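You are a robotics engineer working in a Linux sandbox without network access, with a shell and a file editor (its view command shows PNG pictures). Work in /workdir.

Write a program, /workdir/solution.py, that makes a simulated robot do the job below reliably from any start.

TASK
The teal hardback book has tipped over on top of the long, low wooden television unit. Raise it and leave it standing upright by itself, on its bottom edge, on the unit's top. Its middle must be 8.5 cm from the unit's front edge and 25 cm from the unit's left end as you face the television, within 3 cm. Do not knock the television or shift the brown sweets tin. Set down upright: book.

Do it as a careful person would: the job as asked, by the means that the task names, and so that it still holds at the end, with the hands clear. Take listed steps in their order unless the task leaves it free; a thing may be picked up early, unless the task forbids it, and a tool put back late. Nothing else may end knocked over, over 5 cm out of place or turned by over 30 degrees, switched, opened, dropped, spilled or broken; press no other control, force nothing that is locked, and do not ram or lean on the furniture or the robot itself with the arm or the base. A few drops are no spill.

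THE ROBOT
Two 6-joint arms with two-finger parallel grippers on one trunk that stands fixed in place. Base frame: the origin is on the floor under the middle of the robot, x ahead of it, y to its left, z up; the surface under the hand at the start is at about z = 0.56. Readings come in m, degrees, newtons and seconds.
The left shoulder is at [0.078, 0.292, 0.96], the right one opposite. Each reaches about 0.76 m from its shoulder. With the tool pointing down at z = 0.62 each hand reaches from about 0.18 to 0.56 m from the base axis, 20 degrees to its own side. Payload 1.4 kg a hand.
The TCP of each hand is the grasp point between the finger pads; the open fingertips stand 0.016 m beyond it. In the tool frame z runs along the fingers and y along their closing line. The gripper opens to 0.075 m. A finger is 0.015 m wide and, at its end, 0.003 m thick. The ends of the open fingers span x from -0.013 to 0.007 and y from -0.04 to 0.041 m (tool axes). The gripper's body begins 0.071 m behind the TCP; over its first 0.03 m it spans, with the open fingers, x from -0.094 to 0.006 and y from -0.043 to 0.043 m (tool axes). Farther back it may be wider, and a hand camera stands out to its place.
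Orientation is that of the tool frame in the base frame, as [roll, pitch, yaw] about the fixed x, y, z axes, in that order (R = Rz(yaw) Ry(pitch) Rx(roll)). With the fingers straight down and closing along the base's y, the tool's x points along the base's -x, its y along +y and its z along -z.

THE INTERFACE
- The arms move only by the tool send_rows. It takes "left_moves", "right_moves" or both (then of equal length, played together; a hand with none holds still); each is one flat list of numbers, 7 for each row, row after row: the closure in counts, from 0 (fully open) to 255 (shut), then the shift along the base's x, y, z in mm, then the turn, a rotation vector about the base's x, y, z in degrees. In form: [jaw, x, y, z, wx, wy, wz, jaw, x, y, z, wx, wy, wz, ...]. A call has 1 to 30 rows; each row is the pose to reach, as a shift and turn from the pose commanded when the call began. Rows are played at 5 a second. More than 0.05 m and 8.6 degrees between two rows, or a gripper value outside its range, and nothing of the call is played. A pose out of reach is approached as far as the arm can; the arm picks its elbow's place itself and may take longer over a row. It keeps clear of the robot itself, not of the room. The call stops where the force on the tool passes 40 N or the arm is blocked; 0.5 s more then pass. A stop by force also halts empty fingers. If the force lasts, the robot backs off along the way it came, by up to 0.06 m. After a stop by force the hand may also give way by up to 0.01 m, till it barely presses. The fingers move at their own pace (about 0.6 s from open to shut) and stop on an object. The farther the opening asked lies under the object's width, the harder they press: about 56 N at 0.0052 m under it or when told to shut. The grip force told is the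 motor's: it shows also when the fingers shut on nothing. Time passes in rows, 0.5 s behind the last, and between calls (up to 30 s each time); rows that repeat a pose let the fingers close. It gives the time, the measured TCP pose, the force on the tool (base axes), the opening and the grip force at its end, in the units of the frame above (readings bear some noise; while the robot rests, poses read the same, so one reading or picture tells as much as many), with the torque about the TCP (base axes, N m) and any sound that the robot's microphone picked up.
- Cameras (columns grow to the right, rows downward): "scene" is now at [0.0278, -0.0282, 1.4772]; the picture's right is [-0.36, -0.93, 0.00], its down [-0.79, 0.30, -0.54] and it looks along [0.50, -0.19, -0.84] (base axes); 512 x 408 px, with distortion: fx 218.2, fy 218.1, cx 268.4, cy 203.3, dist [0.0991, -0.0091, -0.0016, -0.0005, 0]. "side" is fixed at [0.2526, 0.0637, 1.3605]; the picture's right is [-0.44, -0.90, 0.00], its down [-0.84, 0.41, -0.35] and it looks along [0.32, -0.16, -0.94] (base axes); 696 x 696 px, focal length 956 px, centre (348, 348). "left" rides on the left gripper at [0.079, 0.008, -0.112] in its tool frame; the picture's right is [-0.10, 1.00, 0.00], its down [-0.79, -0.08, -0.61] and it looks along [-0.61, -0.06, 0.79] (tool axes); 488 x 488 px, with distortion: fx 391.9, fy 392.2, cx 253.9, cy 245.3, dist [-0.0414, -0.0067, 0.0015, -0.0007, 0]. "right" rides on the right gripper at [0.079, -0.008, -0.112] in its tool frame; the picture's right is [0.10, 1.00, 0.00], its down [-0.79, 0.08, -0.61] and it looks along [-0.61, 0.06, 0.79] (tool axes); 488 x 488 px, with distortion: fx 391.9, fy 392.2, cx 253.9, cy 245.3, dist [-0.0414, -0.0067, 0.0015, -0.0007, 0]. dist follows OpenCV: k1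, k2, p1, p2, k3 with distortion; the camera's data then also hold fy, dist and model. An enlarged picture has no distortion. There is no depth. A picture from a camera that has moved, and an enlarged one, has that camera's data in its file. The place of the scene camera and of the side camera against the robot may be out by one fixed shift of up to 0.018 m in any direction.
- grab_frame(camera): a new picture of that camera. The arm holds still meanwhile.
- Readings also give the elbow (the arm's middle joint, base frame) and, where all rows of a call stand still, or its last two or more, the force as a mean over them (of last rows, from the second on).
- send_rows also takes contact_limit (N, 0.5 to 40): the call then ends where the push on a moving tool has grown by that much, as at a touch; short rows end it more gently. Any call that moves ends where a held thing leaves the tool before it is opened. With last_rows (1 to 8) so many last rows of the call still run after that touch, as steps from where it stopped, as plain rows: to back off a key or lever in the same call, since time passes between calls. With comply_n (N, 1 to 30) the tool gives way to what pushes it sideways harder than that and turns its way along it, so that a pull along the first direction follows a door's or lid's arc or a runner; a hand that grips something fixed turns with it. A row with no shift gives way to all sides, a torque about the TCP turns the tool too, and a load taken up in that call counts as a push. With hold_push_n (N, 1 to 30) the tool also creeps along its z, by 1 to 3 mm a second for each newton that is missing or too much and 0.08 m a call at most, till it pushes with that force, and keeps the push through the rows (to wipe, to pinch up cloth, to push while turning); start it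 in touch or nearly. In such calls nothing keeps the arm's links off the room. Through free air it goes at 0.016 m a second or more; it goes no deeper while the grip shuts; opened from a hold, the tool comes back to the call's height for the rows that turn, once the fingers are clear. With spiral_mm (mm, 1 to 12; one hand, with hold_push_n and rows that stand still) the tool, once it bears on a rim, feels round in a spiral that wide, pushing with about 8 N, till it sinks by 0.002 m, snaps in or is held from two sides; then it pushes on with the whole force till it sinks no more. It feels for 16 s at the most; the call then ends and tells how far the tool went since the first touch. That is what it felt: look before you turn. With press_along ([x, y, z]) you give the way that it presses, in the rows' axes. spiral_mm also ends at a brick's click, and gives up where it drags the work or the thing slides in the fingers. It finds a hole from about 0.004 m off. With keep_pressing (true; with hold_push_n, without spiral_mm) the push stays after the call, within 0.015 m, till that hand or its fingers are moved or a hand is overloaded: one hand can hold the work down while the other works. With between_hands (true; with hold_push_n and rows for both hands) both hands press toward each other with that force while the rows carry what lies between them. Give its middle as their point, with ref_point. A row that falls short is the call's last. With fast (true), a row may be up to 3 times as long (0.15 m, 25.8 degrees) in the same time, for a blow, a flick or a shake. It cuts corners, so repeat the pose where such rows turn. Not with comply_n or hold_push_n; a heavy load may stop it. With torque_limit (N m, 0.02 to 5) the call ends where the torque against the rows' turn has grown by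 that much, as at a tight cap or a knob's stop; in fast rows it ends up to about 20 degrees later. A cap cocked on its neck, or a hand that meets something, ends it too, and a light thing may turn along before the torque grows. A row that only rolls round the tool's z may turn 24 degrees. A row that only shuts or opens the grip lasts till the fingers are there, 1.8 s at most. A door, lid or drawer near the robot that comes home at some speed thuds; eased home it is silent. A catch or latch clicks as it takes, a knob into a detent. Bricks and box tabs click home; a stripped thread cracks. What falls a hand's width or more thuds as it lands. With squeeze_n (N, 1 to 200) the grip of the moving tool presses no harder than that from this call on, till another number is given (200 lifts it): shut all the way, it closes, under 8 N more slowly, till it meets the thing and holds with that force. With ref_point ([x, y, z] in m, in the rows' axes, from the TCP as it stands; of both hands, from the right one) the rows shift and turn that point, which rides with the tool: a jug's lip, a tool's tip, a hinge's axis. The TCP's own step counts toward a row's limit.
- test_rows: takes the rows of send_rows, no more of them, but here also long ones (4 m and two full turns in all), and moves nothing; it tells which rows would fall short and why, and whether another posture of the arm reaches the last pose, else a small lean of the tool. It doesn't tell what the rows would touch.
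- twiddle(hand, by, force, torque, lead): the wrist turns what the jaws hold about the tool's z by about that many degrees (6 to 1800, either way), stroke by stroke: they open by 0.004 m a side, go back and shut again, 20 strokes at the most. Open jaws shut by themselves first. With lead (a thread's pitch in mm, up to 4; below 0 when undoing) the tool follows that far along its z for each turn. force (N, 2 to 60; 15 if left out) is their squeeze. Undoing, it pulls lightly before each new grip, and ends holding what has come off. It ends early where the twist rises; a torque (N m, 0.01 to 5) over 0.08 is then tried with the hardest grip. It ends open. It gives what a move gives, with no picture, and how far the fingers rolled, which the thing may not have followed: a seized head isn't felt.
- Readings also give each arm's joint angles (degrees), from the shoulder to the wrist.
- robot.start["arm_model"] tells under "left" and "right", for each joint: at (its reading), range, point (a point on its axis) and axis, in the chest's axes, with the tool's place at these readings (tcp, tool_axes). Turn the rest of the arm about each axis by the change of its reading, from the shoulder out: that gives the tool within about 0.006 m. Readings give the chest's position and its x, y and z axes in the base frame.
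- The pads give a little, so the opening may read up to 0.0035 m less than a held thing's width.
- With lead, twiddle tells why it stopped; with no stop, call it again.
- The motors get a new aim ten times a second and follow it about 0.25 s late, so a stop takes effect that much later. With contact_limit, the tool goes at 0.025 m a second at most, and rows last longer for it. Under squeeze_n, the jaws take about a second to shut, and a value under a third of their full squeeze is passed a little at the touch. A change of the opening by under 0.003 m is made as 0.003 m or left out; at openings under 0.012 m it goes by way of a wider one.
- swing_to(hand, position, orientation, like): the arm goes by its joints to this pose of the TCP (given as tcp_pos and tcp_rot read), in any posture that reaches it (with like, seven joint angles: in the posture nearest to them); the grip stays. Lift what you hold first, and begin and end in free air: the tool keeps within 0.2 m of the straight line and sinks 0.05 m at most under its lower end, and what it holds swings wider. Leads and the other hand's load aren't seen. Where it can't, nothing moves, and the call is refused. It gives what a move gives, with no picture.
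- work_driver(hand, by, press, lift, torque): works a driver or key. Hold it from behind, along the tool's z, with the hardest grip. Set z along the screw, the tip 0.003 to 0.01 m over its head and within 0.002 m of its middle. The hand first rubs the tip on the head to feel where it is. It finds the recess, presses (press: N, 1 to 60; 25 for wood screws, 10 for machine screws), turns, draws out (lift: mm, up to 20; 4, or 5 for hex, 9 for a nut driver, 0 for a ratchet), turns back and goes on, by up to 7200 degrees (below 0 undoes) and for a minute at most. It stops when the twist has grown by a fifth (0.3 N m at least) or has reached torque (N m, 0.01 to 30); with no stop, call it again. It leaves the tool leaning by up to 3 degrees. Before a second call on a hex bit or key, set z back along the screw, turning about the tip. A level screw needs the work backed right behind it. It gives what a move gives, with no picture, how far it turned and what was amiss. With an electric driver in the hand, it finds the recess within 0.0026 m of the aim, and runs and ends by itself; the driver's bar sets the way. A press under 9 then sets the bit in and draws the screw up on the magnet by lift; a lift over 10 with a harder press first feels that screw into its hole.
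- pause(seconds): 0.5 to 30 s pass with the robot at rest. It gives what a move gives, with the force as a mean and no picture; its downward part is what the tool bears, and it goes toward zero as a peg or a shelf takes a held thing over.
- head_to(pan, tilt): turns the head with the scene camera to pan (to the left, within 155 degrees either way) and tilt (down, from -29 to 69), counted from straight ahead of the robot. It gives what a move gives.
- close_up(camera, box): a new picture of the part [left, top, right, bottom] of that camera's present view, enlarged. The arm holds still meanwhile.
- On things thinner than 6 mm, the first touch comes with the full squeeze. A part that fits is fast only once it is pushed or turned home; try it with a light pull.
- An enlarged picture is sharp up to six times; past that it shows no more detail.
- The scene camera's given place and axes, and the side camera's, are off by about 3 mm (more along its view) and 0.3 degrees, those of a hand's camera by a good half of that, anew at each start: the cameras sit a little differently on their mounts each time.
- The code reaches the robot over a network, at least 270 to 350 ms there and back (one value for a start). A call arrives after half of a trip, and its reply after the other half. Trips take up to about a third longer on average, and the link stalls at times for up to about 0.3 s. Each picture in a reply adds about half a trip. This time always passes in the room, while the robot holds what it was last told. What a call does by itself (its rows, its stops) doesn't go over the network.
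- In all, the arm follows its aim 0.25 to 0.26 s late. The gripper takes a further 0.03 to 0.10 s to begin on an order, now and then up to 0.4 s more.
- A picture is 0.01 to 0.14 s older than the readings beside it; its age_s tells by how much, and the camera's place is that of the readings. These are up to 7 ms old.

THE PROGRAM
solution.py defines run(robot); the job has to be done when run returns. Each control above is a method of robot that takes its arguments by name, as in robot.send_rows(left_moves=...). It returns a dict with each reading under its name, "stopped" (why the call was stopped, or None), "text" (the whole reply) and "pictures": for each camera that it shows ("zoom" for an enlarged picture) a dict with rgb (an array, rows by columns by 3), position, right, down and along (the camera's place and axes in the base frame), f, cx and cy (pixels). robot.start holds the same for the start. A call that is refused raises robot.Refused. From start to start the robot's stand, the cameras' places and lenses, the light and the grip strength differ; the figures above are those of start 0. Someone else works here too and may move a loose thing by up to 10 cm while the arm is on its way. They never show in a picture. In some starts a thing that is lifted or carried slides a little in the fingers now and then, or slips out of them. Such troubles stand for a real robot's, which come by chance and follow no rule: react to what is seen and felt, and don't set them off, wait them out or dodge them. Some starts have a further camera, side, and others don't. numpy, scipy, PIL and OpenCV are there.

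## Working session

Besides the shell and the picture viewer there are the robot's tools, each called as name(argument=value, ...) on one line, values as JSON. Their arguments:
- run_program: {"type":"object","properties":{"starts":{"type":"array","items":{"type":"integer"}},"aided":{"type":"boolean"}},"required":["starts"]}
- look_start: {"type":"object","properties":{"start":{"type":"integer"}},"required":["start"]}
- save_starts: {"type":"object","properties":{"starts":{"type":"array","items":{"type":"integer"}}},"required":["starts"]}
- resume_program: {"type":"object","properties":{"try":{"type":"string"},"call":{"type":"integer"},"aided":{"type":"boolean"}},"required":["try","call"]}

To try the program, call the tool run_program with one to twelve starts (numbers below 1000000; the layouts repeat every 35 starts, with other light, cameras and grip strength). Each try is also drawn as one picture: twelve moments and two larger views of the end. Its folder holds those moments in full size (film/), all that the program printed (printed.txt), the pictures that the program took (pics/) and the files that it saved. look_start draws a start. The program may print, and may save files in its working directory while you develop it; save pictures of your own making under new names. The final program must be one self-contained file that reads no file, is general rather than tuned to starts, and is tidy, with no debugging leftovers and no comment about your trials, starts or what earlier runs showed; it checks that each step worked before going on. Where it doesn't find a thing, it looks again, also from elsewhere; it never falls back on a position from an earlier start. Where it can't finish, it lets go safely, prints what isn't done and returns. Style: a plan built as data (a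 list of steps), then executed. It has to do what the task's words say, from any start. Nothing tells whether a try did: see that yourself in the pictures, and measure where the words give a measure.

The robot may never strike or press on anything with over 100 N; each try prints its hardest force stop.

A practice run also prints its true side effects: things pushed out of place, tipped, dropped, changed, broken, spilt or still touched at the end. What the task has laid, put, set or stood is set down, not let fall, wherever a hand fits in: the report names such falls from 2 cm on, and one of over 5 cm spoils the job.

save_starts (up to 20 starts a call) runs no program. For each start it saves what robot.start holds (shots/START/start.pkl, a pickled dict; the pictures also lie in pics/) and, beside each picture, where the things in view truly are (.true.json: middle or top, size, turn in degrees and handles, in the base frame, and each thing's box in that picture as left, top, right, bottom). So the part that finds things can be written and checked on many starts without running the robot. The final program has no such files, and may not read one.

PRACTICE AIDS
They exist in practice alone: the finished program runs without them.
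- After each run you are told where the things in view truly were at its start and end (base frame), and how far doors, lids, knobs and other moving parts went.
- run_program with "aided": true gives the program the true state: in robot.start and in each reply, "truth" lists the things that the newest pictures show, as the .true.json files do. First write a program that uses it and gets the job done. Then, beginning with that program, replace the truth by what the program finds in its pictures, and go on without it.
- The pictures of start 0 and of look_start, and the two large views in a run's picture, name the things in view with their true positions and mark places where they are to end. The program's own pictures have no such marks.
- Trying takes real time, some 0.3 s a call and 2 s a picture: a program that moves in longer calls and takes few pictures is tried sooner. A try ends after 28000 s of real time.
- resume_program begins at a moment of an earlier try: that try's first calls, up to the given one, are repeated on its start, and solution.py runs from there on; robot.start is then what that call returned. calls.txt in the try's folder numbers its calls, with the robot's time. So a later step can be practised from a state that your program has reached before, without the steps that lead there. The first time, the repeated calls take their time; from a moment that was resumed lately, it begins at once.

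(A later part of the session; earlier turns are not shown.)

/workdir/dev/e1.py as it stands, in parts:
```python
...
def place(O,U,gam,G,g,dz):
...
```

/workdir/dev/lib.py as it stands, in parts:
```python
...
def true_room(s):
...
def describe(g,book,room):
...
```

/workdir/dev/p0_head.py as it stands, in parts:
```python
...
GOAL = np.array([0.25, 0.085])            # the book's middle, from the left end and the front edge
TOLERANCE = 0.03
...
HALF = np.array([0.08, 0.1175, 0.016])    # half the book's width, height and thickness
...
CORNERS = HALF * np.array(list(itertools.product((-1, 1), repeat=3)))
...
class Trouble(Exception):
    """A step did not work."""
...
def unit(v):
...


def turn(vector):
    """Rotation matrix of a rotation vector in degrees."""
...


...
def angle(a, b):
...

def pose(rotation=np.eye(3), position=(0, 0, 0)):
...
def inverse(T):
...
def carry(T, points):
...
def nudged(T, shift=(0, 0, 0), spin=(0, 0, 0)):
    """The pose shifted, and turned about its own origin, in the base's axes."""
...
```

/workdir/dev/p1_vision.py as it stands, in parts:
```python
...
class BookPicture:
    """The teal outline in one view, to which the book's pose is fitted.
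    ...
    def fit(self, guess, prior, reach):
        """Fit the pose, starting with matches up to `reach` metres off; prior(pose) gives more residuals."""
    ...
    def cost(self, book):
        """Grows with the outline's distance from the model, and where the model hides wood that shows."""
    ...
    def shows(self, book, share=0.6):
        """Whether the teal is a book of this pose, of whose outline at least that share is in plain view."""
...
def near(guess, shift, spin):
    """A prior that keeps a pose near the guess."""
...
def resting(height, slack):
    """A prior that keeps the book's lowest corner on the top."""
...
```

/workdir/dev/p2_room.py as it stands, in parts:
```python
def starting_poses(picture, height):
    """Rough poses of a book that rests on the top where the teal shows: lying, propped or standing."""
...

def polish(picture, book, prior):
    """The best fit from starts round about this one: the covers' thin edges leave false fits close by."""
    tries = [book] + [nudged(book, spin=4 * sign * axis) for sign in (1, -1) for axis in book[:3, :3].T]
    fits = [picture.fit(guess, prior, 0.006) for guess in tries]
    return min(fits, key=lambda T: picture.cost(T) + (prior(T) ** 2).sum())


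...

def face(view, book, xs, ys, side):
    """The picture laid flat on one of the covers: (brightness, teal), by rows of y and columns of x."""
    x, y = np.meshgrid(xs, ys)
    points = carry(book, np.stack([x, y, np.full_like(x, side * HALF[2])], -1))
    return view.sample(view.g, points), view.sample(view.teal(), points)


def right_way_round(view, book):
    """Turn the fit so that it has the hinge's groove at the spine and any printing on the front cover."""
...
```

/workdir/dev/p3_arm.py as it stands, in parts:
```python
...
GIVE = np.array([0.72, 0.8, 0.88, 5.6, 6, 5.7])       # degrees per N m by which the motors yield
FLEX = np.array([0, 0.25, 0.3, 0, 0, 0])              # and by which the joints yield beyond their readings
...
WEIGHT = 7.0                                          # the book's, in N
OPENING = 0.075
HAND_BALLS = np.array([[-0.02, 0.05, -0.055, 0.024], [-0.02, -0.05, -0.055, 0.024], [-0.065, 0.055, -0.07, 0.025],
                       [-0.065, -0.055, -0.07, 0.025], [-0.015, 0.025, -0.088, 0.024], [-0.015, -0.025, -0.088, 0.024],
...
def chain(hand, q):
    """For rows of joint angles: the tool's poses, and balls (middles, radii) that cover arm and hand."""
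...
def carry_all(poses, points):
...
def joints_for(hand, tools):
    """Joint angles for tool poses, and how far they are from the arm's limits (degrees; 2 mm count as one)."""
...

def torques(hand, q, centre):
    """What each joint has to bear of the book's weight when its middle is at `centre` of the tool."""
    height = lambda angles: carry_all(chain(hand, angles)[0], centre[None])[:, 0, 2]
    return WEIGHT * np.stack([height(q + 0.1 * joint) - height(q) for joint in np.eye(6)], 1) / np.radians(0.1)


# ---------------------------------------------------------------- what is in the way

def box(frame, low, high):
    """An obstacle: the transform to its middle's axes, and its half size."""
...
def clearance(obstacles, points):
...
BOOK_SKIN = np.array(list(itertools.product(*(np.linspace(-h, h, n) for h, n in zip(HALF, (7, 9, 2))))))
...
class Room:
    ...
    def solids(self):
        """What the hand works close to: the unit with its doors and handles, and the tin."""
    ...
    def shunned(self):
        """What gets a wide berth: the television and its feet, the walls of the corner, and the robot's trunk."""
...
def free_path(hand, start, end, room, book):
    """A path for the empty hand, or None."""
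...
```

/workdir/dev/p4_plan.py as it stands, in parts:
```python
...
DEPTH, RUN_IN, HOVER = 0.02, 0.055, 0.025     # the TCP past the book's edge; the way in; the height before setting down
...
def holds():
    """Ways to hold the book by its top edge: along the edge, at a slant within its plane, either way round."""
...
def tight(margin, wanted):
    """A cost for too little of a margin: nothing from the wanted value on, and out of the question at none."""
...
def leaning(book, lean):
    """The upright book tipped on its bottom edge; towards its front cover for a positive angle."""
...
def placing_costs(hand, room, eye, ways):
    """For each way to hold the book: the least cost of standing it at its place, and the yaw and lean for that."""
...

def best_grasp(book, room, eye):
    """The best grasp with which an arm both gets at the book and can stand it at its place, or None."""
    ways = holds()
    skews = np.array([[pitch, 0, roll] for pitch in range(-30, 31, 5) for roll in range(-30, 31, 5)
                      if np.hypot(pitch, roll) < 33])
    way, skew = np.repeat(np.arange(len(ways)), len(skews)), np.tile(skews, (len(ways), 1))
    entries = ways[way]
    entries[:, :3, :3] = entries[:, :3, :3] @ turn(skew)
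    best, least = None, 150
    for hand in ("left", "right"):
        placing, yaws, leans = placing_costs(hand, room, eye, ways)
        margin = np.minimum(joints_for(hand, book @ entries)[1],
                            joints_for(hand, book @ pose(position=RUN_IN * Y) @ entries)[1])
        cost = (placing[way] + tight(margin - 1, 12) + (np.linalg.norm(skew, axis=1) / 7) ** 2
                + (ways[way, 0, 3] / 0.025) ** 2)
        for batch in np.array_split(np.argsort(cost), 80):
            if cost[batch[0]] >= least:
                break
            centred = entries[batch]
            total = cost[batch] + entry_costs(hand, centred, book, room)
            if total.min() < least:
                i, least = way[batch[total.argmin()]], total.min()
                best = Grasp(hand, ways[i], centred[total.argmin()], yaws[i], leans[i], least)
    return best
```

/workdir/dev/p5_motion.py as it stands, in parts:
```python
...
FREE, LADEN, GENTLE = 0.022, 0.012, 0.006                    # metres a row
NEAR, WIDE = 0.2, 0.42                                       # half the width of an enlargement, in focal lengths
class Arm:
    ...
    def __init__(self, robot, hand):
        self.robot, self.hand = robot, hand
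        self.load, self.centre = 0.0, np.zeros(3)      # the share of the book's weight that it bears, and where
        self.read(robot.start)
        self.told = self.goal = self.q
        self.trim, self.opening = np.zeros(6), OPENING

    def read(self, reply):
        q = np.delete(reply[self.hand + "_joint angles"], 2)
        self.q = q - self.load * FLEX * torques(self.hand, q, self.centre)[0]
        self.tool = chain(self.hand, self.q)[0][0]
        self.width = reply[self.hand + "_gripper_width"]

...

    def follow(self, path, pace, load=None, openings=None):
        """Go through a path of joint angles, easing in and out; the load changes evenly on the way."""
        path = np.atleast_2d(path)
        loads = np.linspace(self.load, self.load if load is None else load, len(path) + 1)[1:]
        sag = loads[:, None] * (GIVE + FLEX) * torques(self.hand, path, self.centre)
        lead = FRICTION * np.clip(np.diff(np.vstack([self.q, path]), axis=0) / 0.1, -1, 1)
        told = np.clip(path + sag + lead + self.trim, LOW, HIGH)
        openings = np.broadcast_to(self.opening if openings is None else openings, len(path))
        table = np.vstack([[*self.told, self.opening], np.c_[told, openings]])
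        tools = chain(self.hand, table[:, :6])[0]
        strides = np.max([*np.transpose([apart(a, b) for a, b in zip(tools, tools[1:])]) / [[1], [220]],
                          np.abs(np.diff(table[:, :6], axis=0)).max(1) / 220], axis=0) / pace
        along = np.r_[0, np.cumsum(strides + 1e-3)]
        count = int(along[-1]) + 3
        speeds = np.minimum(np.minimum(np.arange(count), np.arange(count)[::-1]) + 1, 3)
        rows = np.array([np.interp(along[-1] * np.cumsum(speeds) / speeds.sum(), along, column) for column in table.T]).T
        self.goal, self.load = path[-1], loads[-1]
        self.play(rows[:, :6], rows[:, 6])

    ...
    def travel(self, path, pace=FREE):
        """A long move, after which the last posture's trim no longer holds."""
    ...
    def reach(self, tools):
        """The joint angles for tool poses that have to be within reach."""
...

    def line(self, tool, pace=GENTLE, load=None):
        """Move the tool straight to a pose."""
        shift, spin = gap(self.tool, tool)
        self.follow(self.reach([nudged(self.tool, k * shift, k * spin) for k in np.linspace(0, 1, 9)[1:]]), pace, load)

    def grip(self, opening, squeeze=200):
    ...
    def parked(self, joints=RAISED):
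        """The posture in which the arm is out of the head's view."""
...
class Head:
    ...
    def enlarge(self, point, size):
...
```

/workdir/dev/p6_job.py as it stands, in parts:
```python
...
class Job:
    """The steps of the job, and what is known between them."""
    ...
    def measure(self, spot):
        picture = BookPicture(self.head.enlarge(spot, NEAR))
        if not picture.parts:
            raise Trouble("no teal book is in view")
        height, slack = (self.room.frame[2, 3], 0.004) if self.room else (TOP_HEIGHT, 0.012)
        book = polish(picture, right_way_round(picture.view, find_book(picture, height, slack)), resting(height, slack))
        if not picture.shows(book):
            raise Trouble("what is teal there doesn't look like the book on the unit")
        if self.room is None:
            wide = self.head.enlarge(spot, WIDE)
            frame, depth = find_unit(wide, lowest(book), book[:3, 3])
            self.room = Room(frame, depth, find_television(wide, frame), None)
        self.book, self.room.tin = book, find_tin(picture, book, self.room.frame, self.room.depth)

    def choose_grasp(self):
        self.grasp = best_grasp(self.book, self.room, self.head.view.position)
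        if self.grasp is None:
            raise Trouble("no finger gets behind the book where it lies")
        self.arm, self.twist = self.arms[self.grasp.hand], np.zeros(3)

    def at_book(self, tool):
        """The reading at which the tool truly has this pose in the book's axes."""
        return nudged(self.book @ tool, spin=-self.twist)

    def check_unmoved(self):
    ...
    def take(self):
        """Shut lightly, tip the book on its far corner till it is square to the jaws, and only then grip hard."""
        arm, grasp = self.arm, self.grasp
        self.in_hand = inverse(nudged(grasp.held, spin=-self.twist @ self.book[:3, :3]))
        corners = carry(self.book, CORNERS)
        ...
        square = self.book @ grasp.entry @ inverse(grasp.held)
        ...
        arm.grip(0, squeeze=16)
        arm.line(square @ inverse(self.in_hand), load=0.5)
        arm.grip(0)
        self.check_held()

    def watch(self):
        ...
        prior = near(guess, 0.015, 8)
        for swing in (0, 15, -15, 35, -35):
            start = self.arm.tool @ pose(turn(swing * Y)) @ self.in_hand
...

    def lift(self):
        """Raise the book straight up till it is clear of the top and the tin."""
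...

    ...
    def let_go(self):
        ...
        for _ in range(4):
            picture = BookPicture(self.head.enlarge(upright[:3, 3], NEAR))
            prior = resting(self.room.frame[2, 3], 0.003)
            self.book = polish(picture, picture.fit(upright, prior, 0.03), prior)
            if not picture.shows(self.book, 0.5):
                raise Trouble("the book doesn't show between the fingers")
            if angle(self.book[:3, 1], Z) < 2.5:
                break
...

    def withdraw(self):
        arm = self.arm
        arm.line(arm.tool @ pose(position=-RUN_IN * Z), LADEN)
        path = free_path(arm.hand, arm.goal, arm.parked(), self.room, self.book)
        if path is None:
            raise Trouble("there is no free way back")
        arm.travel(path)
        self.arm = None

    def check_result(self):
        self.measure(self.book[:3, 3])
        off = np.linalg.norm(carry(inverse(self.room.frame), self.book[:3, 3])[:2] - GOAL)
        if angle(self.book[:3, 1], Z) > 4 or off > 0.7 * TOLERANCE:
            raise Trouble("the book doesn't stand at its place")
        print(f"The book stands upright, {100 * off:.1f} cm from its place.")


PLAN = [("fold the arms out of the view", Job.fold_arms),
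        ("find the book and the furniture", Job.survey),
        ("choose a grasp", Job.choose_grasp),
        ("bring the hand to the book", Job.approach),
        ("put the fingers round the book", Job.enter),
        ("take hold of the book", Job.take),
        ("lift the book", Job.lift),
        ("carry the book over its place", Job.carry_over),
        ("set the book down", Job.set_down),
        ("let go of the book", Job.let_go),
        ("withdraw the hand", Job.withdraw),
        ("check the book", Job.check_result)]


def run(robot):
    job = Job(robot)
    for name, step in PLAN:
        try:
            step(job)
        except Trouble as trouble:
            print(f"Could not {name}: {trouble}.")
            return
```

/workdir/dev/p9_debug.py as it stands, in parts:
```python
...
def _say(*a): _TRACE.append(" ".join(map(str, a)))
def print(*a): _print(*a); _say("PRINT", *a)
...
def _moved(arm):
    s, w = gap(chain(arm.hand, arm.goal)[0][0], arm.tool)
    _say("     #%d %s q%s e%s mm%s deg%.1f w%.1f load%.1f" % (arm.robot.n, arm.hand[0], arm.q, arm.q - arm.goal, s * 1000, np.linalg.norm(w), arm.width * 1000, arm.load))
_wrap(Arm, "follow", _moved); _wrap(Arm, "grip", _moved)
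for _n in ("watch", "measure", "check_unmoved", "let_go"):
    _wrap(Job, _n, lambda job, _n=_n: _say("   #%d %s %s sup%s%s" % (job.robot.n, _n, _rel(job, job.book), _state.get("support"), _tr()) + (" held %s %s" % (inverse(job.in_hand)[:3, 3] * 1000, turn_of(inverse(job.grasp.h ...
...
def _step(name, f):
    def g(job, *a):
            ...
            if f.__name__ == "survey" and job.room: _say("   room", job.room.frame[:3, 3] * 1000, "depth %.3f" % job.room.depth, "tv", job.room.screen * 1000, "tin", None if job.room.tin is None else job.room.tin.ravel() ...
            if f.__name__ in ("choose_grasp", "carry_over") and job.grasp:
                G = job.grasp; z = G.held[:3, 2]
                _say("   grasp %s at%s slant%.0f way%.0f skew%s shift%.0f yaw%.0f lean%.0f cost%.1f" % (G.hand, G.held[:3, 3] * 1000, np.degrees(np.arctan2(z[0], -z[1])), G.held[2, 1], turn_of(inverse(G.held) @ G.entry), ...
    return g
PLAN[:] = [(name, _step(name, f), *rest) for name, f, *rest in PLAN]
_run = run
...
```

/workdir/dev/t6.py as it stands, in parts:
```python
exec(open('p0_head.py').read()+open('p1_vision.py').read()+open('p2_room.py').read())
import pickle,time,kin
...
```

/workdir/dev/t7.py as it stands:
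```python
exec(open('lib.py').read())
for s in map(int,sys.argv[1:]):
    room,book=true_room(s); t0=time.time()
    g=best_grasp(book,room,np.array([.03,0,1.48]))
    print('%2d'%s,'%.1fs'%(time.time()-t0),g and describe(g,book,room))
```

View /workdir/dev/m1.png

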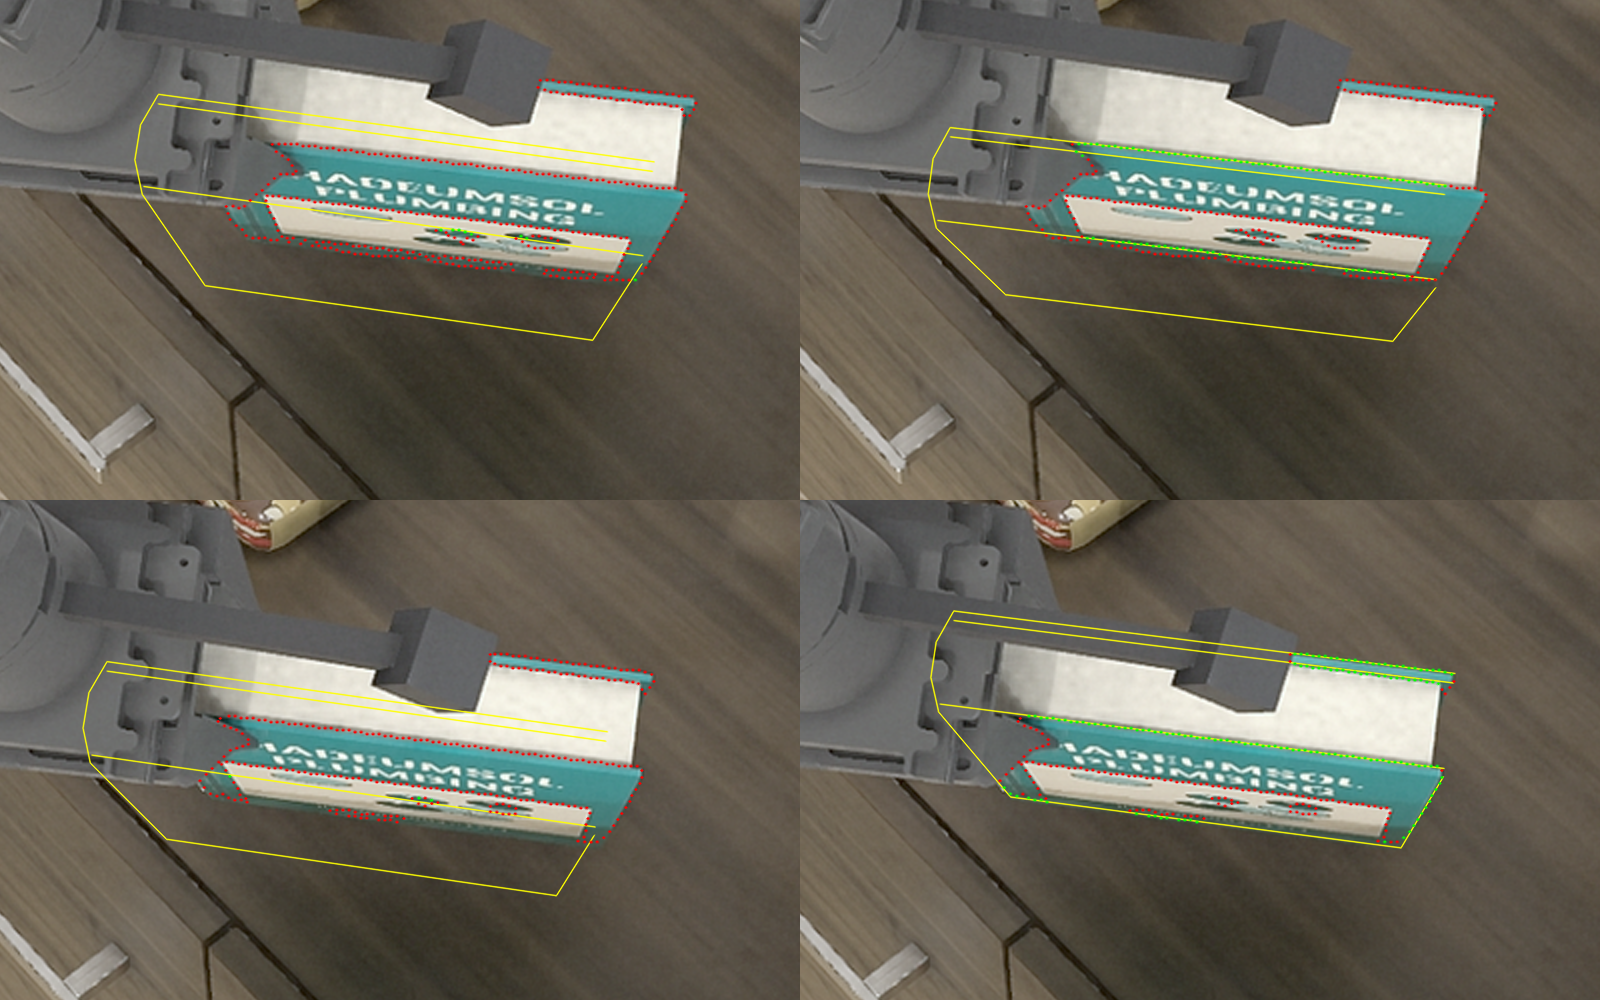

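```bash
cd /workdir/dev; python3 - <<'E'
p=open('p4_plan.py').read()
p=p.replace("def best_grasp(book, room, eye):","def best_grasp(book, room, placings):")
p=p.replace('''    for hand in ("left", "right"):
        placing, yaws, leans = placing_costs(hand, room, eye, ways)
''','''    for hand, (placing, yaws, leans) in placings.items():
''')
open('p4_plan.py','w').write(p)
p=open('p6_job.py').read()
p=p.replace('''        self.grasp = best_grasp(self.book, self.room, self.head.view.position)
''','''        placings = {hand: placing_costs(hand, self.room, self.head.view.position, holds()) for hand in self.arms}
        self.grasp = best_grasp(self.book, self.room, placings)
''')
i=p.index('        for swing in (0, 15'); j=p.index('    def lift(')
p=p[:i]+'''        starts = [self.arm.tool @ pose(turn(swing * Y), aside * Y) @ self.in_hand
                  for swing in (0, 25, -25) for aside in (0, 0.02, -0.02)]
        book = best_fit(picture, starts, prior, 0.025)
        if not picture.shows(book, 0.45):
            raise Trouble("the book doesn't show in the hand")
        self.book, self.in_hand = book, inverse(self.arm.tool) @ book
        self.arm.centre = self.in_hand[:3, 3]

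'''+p[j:]
open('p6_job.py','w').write(p)
p=open('p2_room.py').read()
i=p.index('def polish('); j=p.index('def face(')
p=p[:i]+'''def best_fit(picture, starts, prior, reach):
    """The best fit from these starts, then from round about it: the covers' thin edges leave false fits close by."""
    if not picture.parts:
        raise Trouble("nothing teal is in view")

    def best(guesses, reach):
        return min((picture.fit(guess, prior, reach) for guess in guesses),
                   key=lambda T: picture.cost(T) + (prior(T) ** 2).sum())

    book = best(starts, reach)
    return best([book] + [nudged(book, spin=4 * sign * axis) for sign in (1, -1) for axis in book[:3, :3].T], 0.006)


def find_book(picture, height, slack):
    """The pose of the book that rests on the top."""
    prior = resting(height, slack)
    book = best_fit(picture, starting_poses(picture, height), prior, 0.05)
    return best_fit(picture, [right_way_round(picture.view, book)], prior, 0.006)


'''+p[j:]
open('p2_room.py','w').write(p)
p=open('p6_job.py').read()
p=p.replace('''        if not picture.parts:
            raise Trouble("no teal book is in view")
        height''','''        height''').replace("book = polish(picture, right_way_round(picture.view, find_book(picture, height, slack)), resting(height, slack))","book = find_book(picture, height, slack)")
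p=p.replace('''        if not picture.parts:
            raise Trouble("the hand's camera doesn't see the book")
        seen = polish(picture, picture.fit(tool @ inverse(believed) @ self.book, prior, 2.5 * shift), prior)
''','''        seen = best_fit(picture, [tool @ inverse(believed) @ self.book], prior, 2.5 * shift)
''').replace("self.book = polish(picture, picture.fit(upright, prior, 0.03), prior)","self.book = best_fit(picture, [leaning(upright, tip) for tip in (0, 6, -6)], prior, 0.02)")
open('p6_job.py','w').write(p)
E
cat >> lib.py <<'E'
EYE=np.array([.03,0,1.48])
def placings_for(room): return {h:placing_costs(h,room,EYE,holds()) for h in('left','right')}
def flat(room,x,y,yaw=0,up=-1):
    return room.frame@pose(turn(yaw*Z)@(turn(180*X) if up<0 else turn(180*Z)),[x,y,HALF[2]])
E
sed -i 's/best_grasp(book,room,np.array(\[.03,0,1.48\]))/best_grasp(book,room,placings_for(room))/' t7.py
cat > t13.py <<'E'
exec(open('lib.py').read())
for s in map(int,sys.argv[1:]):
    room,book=true_room(s); P=placings_for(room)
    for x,y,yaw in ((.17,.05,0),(.24,.065,0),(.24,.05,0),(.31,.05,0),(.38,.05,0),(.24,.05,20),(.24,.05,-20),(.24,.05,40),(.24,.05,-40)):
        b=flat(room,x,y,yaw); t0=time.time(); g=best_grasp(b,room,P)
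        print(s,x,y,yaw,g and describe(g,b,room),'%.1fs'%(time.time()-t0))
E
python3 t13.py 1 12 28 3 24
```

```text
1 0.17 0.05 0 l x  10 slant  20 way  1 skew -25  -5 shift  0 room 11 pick 26 yaw  30 lean  0 place 20 cost 33.8 2.7s
1 0.24 0.065 0 l x -20 slant  20 way  1 skew -25  -5 shift  0 room 11 pick 25 yaw  30 lean  0 place 22 cost 34.5 3.0s
1 0.24 0.05 0 l x -50 slant  30 way  1 skew -25   5 shift  0 room 11 pick 24 yaw  30 lean  0 place 21 cost 33.6 3.0s
1 0.31 0.05 0 l x -40 slant  40 way  1 skew -20   0 shift  0 room 11 pick 18 yaw  30 lean  0 place 20 cost 30.5 3.8s
1 0.38 0.05 0 l x -40 slant  50 way  1 skew -20   0 shift -2 room 10 pick 19 yaw  40 lean  0 place 20 cost 31.6 4.1s
1 0.24 0.05 20 l x -40 slant  55 way  1 skew -20   5 shift  2 room 11 pick 19 yaw  40 lean  0 place 20 cost 30.8 4.1s
1 0.24 0.05 -20 l x  10 slant  10 way  1 skew -25   0 shift  0 room 11 pick 24 yaw  30 lean  0 place 17 cost 29.8 2.4s
1 0.24 0.05 40 l x -10 slant  -5 way -1 skew  30   5 shift -2 room 10 pick 29 yaw 210 lean -0 place 16 cost 40.9 4.8s
1 0.24 0.05 -40 l x  40 slant -10 way  1 skew -25   5 shift -2 room 11 pick 24 yaw 220 lean -0 place 17 cost 31.1 2.3s
12 0.17 0.05 0 l x  50 slant -60 way  1 skew -30  10 shift  0 room  7 pick  9 yaw 230 lean -4 place 16 cost 53.3 4.1s
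12 0.24 0.065 0 l x  40 slant -50 way  1 skew -30  10 shift  2 room  5 pick 12 yaw 240 lean -0 place 15 cost 55.2 5.2s
12 0.24 0.05 0 l x  50 slant -60 way  1 skew -25  20 shift  0 room  8 pick 11 yaw 230 lean -4 place 16 cost 52.1 4.4s
12 0.31 0.05 0 r x  50 slant -35 way  1 skew -25  15 shift -2 room 10 pick 25 yaw   0 lean  0 place 61 cost 43.1 5.1s
12 0.38 0.05 0 r x  30 slant -30 way  1 skew -25   5 shift  0 room 11 pick 23 yaw  10 lean  0 place 38 cost 34.4 5.1s
12 0.24 0.05 20 r x  40 slant -25 way  1 skew -30  10 shift -2 room  9 pick 28 yaw  10 lean  0 place 33 cost 46.2 6.0s
12 0.24 0.05 -20 l x  50 slant -30 way  1 skew -30  10 shift -2 room  8 pick 12 yaw 270 lean -0 place 12 cost 55.3 3.7s
12 0.24 0.05 40 r x  10 slant -25 way  1 skew -30  10 shift -4 room  7 pick 21 yaw  10 lean  0 place 20 cost 46.7 5.5s
12 0.24 0.05 -40 l x  50 slant -60 way  1 skew -30  10 shift  0 room  7 pick 17 yaw 230 lean -4 place 16 cost 52.2 3.1s
28 0.17 0.05 0 l x  50 slant -55 way  1 skew -30  10 shift  0 room  6 pick  7 yaw 230 lean -4 place 19 cost 57.8 4.8s
28 0.24 0.065 0 r x  40 slant -40 way  1 skew -30  10 shift  0 room  7 pick 28 yaw   0 lean  0 place 67 cost 48.1 5.5s
28 0.24 0.05 0 r x  40 slant -40 way  1 skew -30  10 shift  0 room  7 pick 28 yaw   0 lean  0 place 67 cost 48.2 4.8s
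28 0.31 0.05 0 r x  40 slant -30 way  1 skew -25   5 shift  0 room 11 pick 23 yaw   0 lean  0 place 64 cost 36.0 4.9s
28 0.38 0.05 0 r x  20 slant -25 way  1 skew -20  10 shift  0 room 13 pick 18 yaw  10 lean  0 place 42 cost 30.7 4.7s
28 0.24 0.05 20 r x  40 slant -15 way  1 skew -30   5 shift -2 room 10 pick 30 yaw  10 lean  0 place 32 cost 40.4 5.2s
28 0.24 0.05 -20 l x  50 slant -60 way  1 skew -30  10 shift  0 room  7 pick  9 yaw 230 lean -0 place 17 cost 52.5 2.3s
28 0.24 0.05 40 r x   0 slant -15 way  1 skew -30   5 shift -2 room 10 pick 25 yaw  10 lean  0 place 15 cost 41.1 4.5s
28 0.24 0.05 -40 l x  50 slant -35 way  1 skew -30  10 shift  0 room  7 pick 27 yaw 260 lean -0 place 17 cost 55.9 2.7s
3 0.17 0.05 0 r x -10 slant -40 way  1 skew -25  10 shift  0 room  9 pick 23 yaw  10 lean  0 place 23 cost 36.6 2.0s
3 0.24 0.065 0 r x -20 slant -40 way  1 skew -20  10 shift  0 room 11 pick 18 yaw  10 lean  0 place 25 cost 31.5 2.3s
3 0.24 0.05 0 r x -20 slant -40 way  1 skew -20  10 shift  0 room 12 pick 18 yaw  10 lean  0 place 25 cost 30.9 2.3s
3 0.31 0.05 0 r x -20 slant -45 way  1 skew -20  10 shift  2 room 11 pick 18 yaw  10 lean  0 place 21 cost 31.3 3.4s
3 0.38 0.05 0 r x -30 slant -40 way  1 skew -25  10 shift  0 room  9 pick 27 yaw  10 lean  0 place 27 cost 36.2 5.5s
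3 0.24 0.05 20 r x   0 slant -20 way  1 skew -20   5 shift -2 room 12 pick 18 yaw  10 lean  0 place 39 cost 28.6 3.4s
3 0.24 0.05 -20 r x -20 slant -55 way  1 skew -20  15 shift  2 room 10 pick 18 yaw  20 lean  0 place 18 cost 39.2 1.2s
3 0.24 0.05 40 r x -10 slant  -5 way  1 skew -20   5 shift -2 room 11 pick 18 yaw   0 lean  0 place 58 cost 28.8 4.1s
3 0.24 0.05 -40 None 0.9s
24 0.17 0.05 0 l x -30 slant  15 way  1 skew -20   5 shift  2 room 11 pick 18 yaw  10 lean  0 place 46 cost 30.0 3.4s
24 0.24 0.065 0 l x -50 slant  30 way  1 skew -25   5 shift  0 room 11 pick 23 yaw  10 lean  0 place 38 cost 32.1 3.4s
24 0.24 0.05 0 l x -50 slant  25 way  1 skew -20   5 shift  0 room 12 pick 18 yaw  10 lean  0 place 41 cost 31.9 3.8s
24 0.31 0.05 0 l x -50 slant  45 way  1 skew -25   5 shift  0 room 10 pick 24 yaw  20 lean  0 place 40 cost 34.5 4.2s
24 0.38 0.05 0 l x  50 slant -35 way -1 skew  25  -5 shift  0 room 11 pick 24 yaw 190 lean -0 place 35 cost 33.3 3.8s
24 0.24 0.05 20 l x -40 slant  55 way  1 skew -25   5 shift  2 room  9 pick 23 yaw  20 lean  0 place 34 cost 35.4 3.8s
24 0.24 0.05 -20 l x -20 slant   5 way  1 skew -20   0 shift -2 room 12 pick 18 yaw   0 lean  0 place 49 cost 28.9 4.2s
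24 0.24 0.05 40 l x -10 slant  -5 way -1 skew  30   5 shift -2 room 10 pick 29 yaw 190 lean -0 place 36 cost 39.8 4.2s
24 0.24 0.05 -40 l x  20 slant -10 way  1 skew -20   5 shift -2 room 12 pick 18 yaw 210 lean -0 place 48 cost 28.0 3.4s
```

```bash
cd /workdir/dev; python3 - <<'E'
p=open('p3_arm.py').read()
i=p.index('def torques('); j=p.index('# ---------------------------------------------------------------- what is in the way')
p=p[:i]+'''def torques(hand, q, point, force):
    """The joints' torques with which this point of the tool exerts the force."""
    places = lambda angles: carry_all(chain(hand, angles)[0], point[None])[:, 0]
    return np.stack([((places(q + 0.1 * joint) - places(q)) * force).sum(1) for joint in np.eye(6)], 1) / np.radians(0.1)


'''+p[j:]
p=p.replace("OPENING = 0.075\n","OPENING, TIP = 0.075, np.array([-0.002, 0, 0.016])    # the jaws' widest; the fingertips in the tool's axes\n")
open('p3_arm.py','w').write(p)

p=open('p5_motion.py').read()
p=p.replace('''        self.load, self.centre = 0.0, np.zeros(3)      # the share of the book's weight that it bears, and where
''','''        self.force, self.point = np.zeros(3), TIP      # the force that it is to exert, and with which point of the tool
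''').replace("q - self.load * FLEX * torques(self.hand, q, self.centre)[0]","q - FLEX * torques(self.hand, q, self.point, self.force)[0]")
p=p.replace("def follow(self, path, pace, load=None, openings=None):","def follow(self, path, pace, force=None, openings=None):").replace("the load changes evenly","the force changes evenly")
p=p.replace("        loads = np.linspace(self.load, self.load if load is None else load, len(path) + 1)[1:]\n","        forces = np.linspace(self.force, self.force if force is None else force, len(path) + 1)[1:]\n")
p=p.replace("sag = loads[:, None] * (GIVE + FLEX) * torques(self.hand, path, self.centre)","sag = (GIVE + FLEX) * torques(self.hand, path, self.point, forces)")
p=p.replace("self.goal, self.load = path[-1], loads[-1]","self.goal, self.force = path[-1], forces[-1]")
p=p.replace("def line(self, tool, pace=GENTLE, load=None):","def line(self, tool, pace=GENTLE, force=None):").replace("[1:]]), pace, load)","[1:]]), pace, force)")
open('p5_motion.py','w').write(p)

p=open('p4_plan.py').read()
p+='''# ---------------------------------------------------------------- sliding a flat book to where it can be grasped

OVERHANG, PRESS, DRAG = 0.066, 15.0, 7.0      # past the seam, in m; the fingertips' push on the cover and along it, in N


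def slide_for(book, room, placings):
    """The shift that brings the book's top edge out over the front of the unit, where it is best grasped."""
    local = inverse(room.frame) @ book
    out = max(-OVERHANG - carry(local, CORNERS)[:, 1].min() - 0.06 * abs(local[0, 1]), 0.04 - local[1, 3])
    skin, things = carry(book, BOOK_SKIN), room.solids()[2:] + room.shunned()
    best, least = None, np.inf
    for along in (0, 0.045, 0.09, -0.045):
        shift = room.frame[:3, :3] @ [along, out, 0]
        passing = [clearance(things, skin + share * shift).min() for share in np.linspace(0, 1, 9)]
        if min(passing) > min(passing[0] - 0.002, 0.015):
            grasp = best_grasp(nudged(book, shift), room, placings)
            if grasp and grasp.cost + 100 * abs(along) < least:
                best, least = shift, grasp.cost + 100 * abs(along)
    return best


def best_stroke(book, room, shift):
    """The hand and the pose with which shut fingertips on the cover draw the book along, and how far; or None."""
    spots = carry(book, list(itertools.product((-0.045, -0.02, 0, 0.02, 0.045), np.arange(-0.08, 0.081, 0.02),
                                               [np.sign(book[2, 2]) * HALF[2]])))
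    inward = room.frame[:3, 1]
    shares = np.clip(((spots - room.frame[:3, 3]) @ inward - 0.01) / max(-shift @ inward, 1e-3), 0, 1)
    askew = np.abs((spots - book[:3, 3]) @ np.cross(Z, unit(shift)))
    stances = list(itertools.product(range(0, 360, 15), (130, 145, 160, 175), range(-120, 121, 30)))
    rotations = Rotation.from_euler("ZYZ", stances, degrees=True).as_matrix()
    spot, stance = np.repeat(np.arange(len(spots)), len(stances)), np.tile(np.arange(len(stances)), len(spots))
    tools = np.tile(np.eye(4), (len(spot), 1, 1))
    tools[:, :3, :3], tools[:, :3, 3] = rotations[stance], spots[spot] - rotations[stance] @ TIP
    ends = tools.copy()
    ends[:, :3, 3] += shares[spot, None] * shift
    below = room.solids() + [box(book, -HALF, HALF)]
    best, least = None, 100
    for hand in ("left", "right"):
        q, margin = joints_for(hand, tools)
        cost = (tight(np.minimum(margin, joints_for(hand, ends)[1]) - 4, 25) + tight(shares[spot] - 0.15, 0.85)
                + (askew[spot] / 0.02) ** 2 + 20 * (1 + tools[:, 2, 2]))
        for batch in np.array_split(np.argsort(cost), 40):
            if cost[batch[0]] >= least:
                break
            _, middles, radii = chain(hand, q[batch])
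            total = (cost[batch] + tight((clearance(room.shunned(), middles) - radii).min(1) - 0.015, 0.05)
                     + tight((clearance(below, middles) - radii).min(1) - 0.005, 0.02))
            if total.min() < least:
                i, least = batch[total.argmin()], total.min()
                best = hand, tools[i], shares[spot[i]] * shift
    return best


'''
open('p4_plan.py','w').write(p)

p=open('p6_job.py').read()
p=p.replace("arm.centre =","arm.point =").replace("load=0.5","force=WEIGHT / 2 * Z").replace("load=1","force=WEIGHT * Z").replace("load=0","force=0 * Z")
i=p.index('    def choose_grasp('); j=p.index('    def at_book(')
p=p[:i]+'''    def off_place(self):
        """How far the book's middle is from its place; infinite unless it stands on its bottom edge."""
        if angle(self.book[:3, 1], Z) > 4:
            return np.inf
        return np.linalg.norm(carry(inverse(self.room.frame), self.book[:3, 3])[:2] - GOAL)

    def choose_plan(self):
        """The steps that come next for the book as it lies now."""
        placings = {hand: placing_costs(hand, self.room, self.head.view.position, holds()) for hand in self.arms}
        self.grasp, self.twist = best_grasp(self.book, self.room, placings), np.zeros(3)
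        if self.grasp:
            self.arm = self.arms[self.grasp.hand]
            return STAND_UP
        shift = slide_for(self.book, self.room, placings) if abs(self.book[2, 2]) > 0.99 else None
        stroke = None if shift is None else best_stroke(self.book, self.room, shift)
        if stroke is None:
            raise Trouble("no finger gets behind the book, and it can't be slid to the edge")
        hand, self.touch, self.shift = stroke
        self.arm = self.arms[hand]
        return SLIDE_OUT

    def find_again(self, guess):
        """Find the book that rests on the top near this pose."""
        picture = BookPicture(self.head.enlarge(guess[:3, 3], NEAR))
        height = self.room.frame[2, 3]
        starts = [nudged(guess, shift) for shift in 0.02 * np.array([0 * X, X, -X, Y, -Y])]
        book = best_fit(picture, starts, lambda T: np.r_[resting(height, 0.002)(T), near(guess, 0.03, 5)(T)], 0.025)
        if not picture.shows(book, 0.45):
            raise Trouble("the book doesn't show by the fingers")
        self.book = book

    def go_over_cover(self):
        arm = self.arm
        path = free_path(arm.hand, arm.goal, arm.reach(nudged(self.touch, 0.04 * Z)), self.room, self.book)
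        if path is None:
            raise Trouble("there is no free way to the book")
        arm.grip(0)
        arm.travel(path)
        self.check_unmoved()

    def draw_out(self):
        """Press the fingertips on the cover and draw the book along, a little at a time, seeing that it follows."""
        arm, way, start = self.arm, unit(self.shift), self.book[:3, 3]
        arm.point = TIP
        arm.line(self.touch)
        arm.line(self.touch, force=-PRESS * Z)
        drawn = moved = 0
        while np.linalg.norm(self.shift) - moved > 0.005:
            stride = min(np.linalg.norm(self.shift) - moved, 0.03)
            drawn += stride
            arm.line(nudged(self.touch, drawn * way), force=DRAG * way - PRESS * Z)
            self.find_again(nudged(self.book, stride * way))
            moved = (self.book[:3, 3] - start) @ way
            if (arm.tool[:3, 3] - self.touch[:3, 3]) @ way - moved > 0.025 or drawn - moved > 0.05:
                raise Trouble("the book doesn't follow the fingertips")
        arm.line(arm.tool, force=0 * Z)

'''+p[j:]
i=p.index('            picture = BookPicture(self.head.enlarge(upright'); j=p.index('            if angle(self.book[:3, 1], Z) < 2.5')
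p=p[:i]+"            self.find_again(upright)\n"+p[j:]
i=p.index('    def withdraw(')
p=p[:i]+'''    def withdraw(self):
        arm = self.arm
        back = 0.05 * Z if arm.opening == 0 else -RUN_IN * arm.tool[:3, 2]
        arm.trim = np.zeros(6)
        arm.line(arm.tool, force=0 * Z)
        arm.line(nudged(arm.tool, back), LADEN)
        path = free_path(arm.hand, arm.goal, arm.parked(), self.room, self.book)
        if path is None:
            raise Trouble("there is no free way back")
        arm.travel(path)
        arm.grip(OPENING)
        self.arm = None

    def break_off(self):
        if self.arm is None:
            return
        if self.in_hand is not None:
            if self.arm.width > HALF[2]:
                raise SystemExit
            self.arm.force = 0 * Z
            self.arm.line(self.arm.tool)
            self.arm.grip(OPENING)
            self.in_hand = None
        self.withdraw()


BEGIN = [("fold the arms out of the view", Job.fold_arms)]
LOOK = [("find the book and the furniture", Job.survey)]
SLIDE_OUT = [("bring the fingertips over the cover", Job.go_over_cover),
             ("draw the book over the front edge", Job.draw_out),
             ("withdraw the hand", Job.withdraw)]
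STAND_UP = [("bring the hand to the book", Job.approach),
            ("put the fingers round the book", Job.enter),
            ("take hold of the book", Job.take),
            ("lift the book", Job.lift),
            ("carry the book over its place", Job.carry_over),
            ("set the book down", Job.set_down),
            ("let go of the book", Job.let_go),
            ("withdraw the hand", Job.withdraw)]


def execute(job, plan):
    for name, step in plan:
        try:
            step(job)
        except Trouble as trouble:
            print(f"Could not {name}: {trouble}.")
            job.break_off()
            return False
    return True


def run(robot):
    job = Job(robot)
    execute(job, BEGIN)
    try:
        for _ in range(7):
            if not execute(job, LOOK):
                break
            if job.off_place() < 0.7 * TOLERANCE:
                print(f"The book stands upright, {100 * job.off_place():.1f} cm from its place.")
                return
            execute(job, job.choose_plan())
    except (Trouble, SystemExit) as trouble:
        print("Not done:", trouble)
'''
open('p6_job.py','w').write(p)

p=open('p9_debug.py').read()
p=p.replace('load%.1f"','F%s"').replace("arm.load))","arm.force))").replace('"check_unmoved", "let_go")','"check_unmoved", "find_again")')
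p=p.replace('''            if f.__name__ in ("choose_grasp", "carry_over") and job.grasp:
                G = job.grasp; z = G.held[:3, 2]
                _say(''','''            if f.__name__ == "go_over_cover": _say("   stroke", job.arm.hand, carry(inverse(job.book), job.touch[:3, 3]) * 1000, "z", job.touch[:3, 2] @ job.room.frame[:3, :3] * 100, "shift", job.shift @ job.room.frame[:3, :3] * 1000)
            if f.__name__ in ("approach", "carry_over") and job.grasp:
                G = job.grasp; z = G.held[:3, 2]
                _say(''').replace('''PLAN[:] = [(name, _step(name, f), *rest) for name, f, *rest in PLAN]''','''for _P in (BEGIN, LOOK, SLIDE_OUT, STAND_UP): _P[:] = [(name, _step(name, f), *rest) for name, f, *rest in _P]''')
open('p9_debug.py','w').write(p)
E
cat > t14.py <<'E'
exec(open('lib.py').read())
for s in map(int,sys.argv[1:]):
    room,book=true_room(s); P=placings_for(room)
    for x,y,yaw in ((.22,.17,-5),(.26,.12,5),(.225,.2,0)):
        b=flat(room,x,y,yaw); t0=time.time(); sh=slide_for(b,room,P); st=None if sh is None else best_stroke(b,room,sh)
        U=room.frame[:3,:3]
        print(s,x,y,yaw,None if sh is None else sh@U,st and (st[0],carry(inverse(b),st[1][:3,3]),st[1][:3,2]@U,st[2]@U,joints_for(st[0],st[1])[0].round(0),float(joints_for(st[0],st[1])[1].round(0))),'%.1fs'%(time.time()-t0))
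E
python3 t14.py 1 5 12 29 10 3 24; ./build.sh
```

```text
1 0.22 0.17 -5 [ 0.    -0.117  0.   ] ('left', array([ 0.004,  0.084, -0.031]), array([-0.137,  0.313, -0.94 ]), array([ 0.  , -0.08,  0.  ]), array([18., 75., 80.,  5., 91., 93.]), 25.0) 9.3s
1 0.26 0.12 5 [-0.    -0.067  0.   ] ('left', array([ 0.005,  0.044, -0.031]), array([-0.213,  0.267, -0.94 ]), array([-0.   , -0.067,  0.   ]), array([26., 72., 84.,  6., 99., 85.]), 33.0) 3.5s
1 0.225 0.2 0 [-0.    -0.148  0.   ] ('left', array([ 0.008,  0.087, -0.029]), array([-0.358,  0.448, -0.819]), array([-0.  , -0.11,  0.  ]), array([ 25.,  76.,  84., -12., 104.,  81.]), 37.0) 6.5s
5 0.22 0.17 -5 [ 0.09  -0.117  0.   ] ('right', array([ 0.052,  0.068, -0.029]), array([-0.417,  0.394, -0.819]), array([ 0.074, -0.096,  0.   ]), array([ 22.,  76.,  85., -13., 102.,  78.]), 40.0) 14.3s
5 0.26 0.12 5 [-0.    -0.067  0.   ] ('right', array([ 0.023,  0.046, -0.031]), array([-0.249,  0.235, -0.94 ]), array([-0.   , -0.067,  0.   ]), array([21., 75., 77.,  9., 97., 80.]), 38.0) 5.8s
5 0.225 0.2 0 [ 0.    -0.149  0.   ] ('right', array([ 0.029,  0.066, -0.028]), array([-0.505,  0.273, -0.819]), array([ 0.  , -0.13,  0.  ]), array([18., 81., 68., -4., 91., 32.]), 29.0) 11.0s
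12 0.22 0.17 -5 [ 0.    -0.117  0.   ] ('right', array([ 0.052,  0.067, -0.029]), array([-0.45 ,  0.356, -0.819]), array([ 0.   , -0.096,  0.   ]), array([ 21.,  76.,  84., -13., 102.,  78.]), 40.0) 12.8s
12 0.26 0.12 5 [ 0.    -0.067  0.   ] ('right', array([ 0.023,  0.046, -0.031]), array([-0.268,  0.212, -0.94 ]), array([ 0.   , -0.067,  0.   ]), array([21., 75., 76., 10., 97., 80.]), 37.0) 5.8s
12 0.225 0.2 0 [ 0.    -0.149  0.   ] ('right', array([ 0.028,  0.067, -0.028]), array([-0.45 ,  0.356, -0.819]), array([ 0.  , -0.13,  0.  ]), array([ 19.,  81.,  68.,  -2., 101.,  46.]), 28.0) 9.6s
29 0.22 0.17 -5 [-0.    -0.117  0.   ] ('right', array([ 0.052,  0.067, -0.029]), array([-0.424,  0.387, -0.819]), array([-0.   , -0.096,  0.   ]), array([ 25.,  81.,  69.,  -3., 104.,  81.]), 30.0) 12.7s
29 0.26 0.12 5 [-0.    -0.067  0.   ] ('right', array([ 0.028,  0.047, -0.028]), array([-0.509,  0.264, -0.819]), array([-0.   , -0.067,  0.   ]), array([26., 77., 77., -9., 96., 39.]), 38.0) 5.8s
29 0.225 0.2 0 [-0.    -0.149  0.   ] ('right', array([ 0.051,  0.088, -0.029]), array([-0.424,  0.387, -0.819]), array([-0.  , -0.11,  0.  ]), array([ 23.,  80.,  72.,  -5., 103.,  80.]), 33.0) 9.5s
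10 0.22 0.17 -5 [ 0.    -0.117  0.   ] ('left', array([ 0.019,  0.09 , -0.029]), array([ 0.024,  0.573, -0.819]), array([ 0.   , -0.079,  0.   ]), array([ 26.,  82.,  67.,  -3.,  79., -76.]), 27.0) 10.9s
10 0.26 0.12 5 [ 0.    -0.067  0.   ] ('left', array([ 0.005,  0.069, -0.028]), array([-0.266,  0.508, -0.819]), array([ 0.  , -0.05,  0.  ]), array([27., 77., 77., -9., 97., 40.]), 38.0) 4.7s
10 0.225 0.2 0 [-0.    -0.149  0.   ] ('left', array([ 0.026,  0.087, -0.029]), array([-0.266,  0.508, -0.819]), array([-0.  , -0.11,  0.  ]), array([25., 87., 60., -1., 96., 98.]), 20.0) 7.4s
3 0.22 0.17 -5 [ 0.    -0.117  0.   ] ('right', array([ 0.002,  0.038, -0.032]), array([-0.084, -0.022, -0.996]), array([ 0.   , -0.117,  0.   ]), array([-13.,  61., 116.,  -1.,  88., -88.]), 30.0) 7.4s
3 0.26 0.12 5 [-0.    -0.067  0.   ] ('right', array([ 0.002, -0.001, -0.032]), array([-0.061,  0.062, -0.996]), array([-0.   , -0.067,  0.   ]), array([-10.,  59., 127., -10.,  93., -86.]), 32.0) 2.8s
3 0.225 0.2 0 [-0.    -0.148  0.   ] ('right', array([ 0.002,  0.038, -0.032]), array([-0.087,  0.001, -0.996]), array([-0.   , -0.148,  0.   ]), array([-18.,  61., 113.,   1.,  88., -78.]), 40.0) 4.7s
24 0.22 0.17 -5 [ 0.    -0.117  0.   ] ('left', array([-0.002,  0.042, -0.032]), array([-0.015,  0.086, -0.996]), array([ 0.   , -0.117,  0.   ]), array([-13.,  65., 100.,   9.,  90., -88.]), 30.0) 11.3s
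24 0.26 0.12 5 [ 0.    -0.067  0.   ] ('left', array([ 0.003,  0.041, -0.032]), array([-0.056,  0.067, -0.996]), array([ 0.   , -0.067,  0.   ]), array([-19.,  61., 116.,  -1.,  92.,  86.]), 32.0) 3.9s
24 0.225 0.2 0 [ 0.    -0.149  0.   ] ('left', array([-0.002,  0.062, -0.032]), array([-0.015,  0.086, -0.996]), array([ 0.  , -0.13,  0.  ]), array([-11.,  66.,  98.,  11.,  90., -86.]), 32.0) 7.8s
1362 ../solution.py
```

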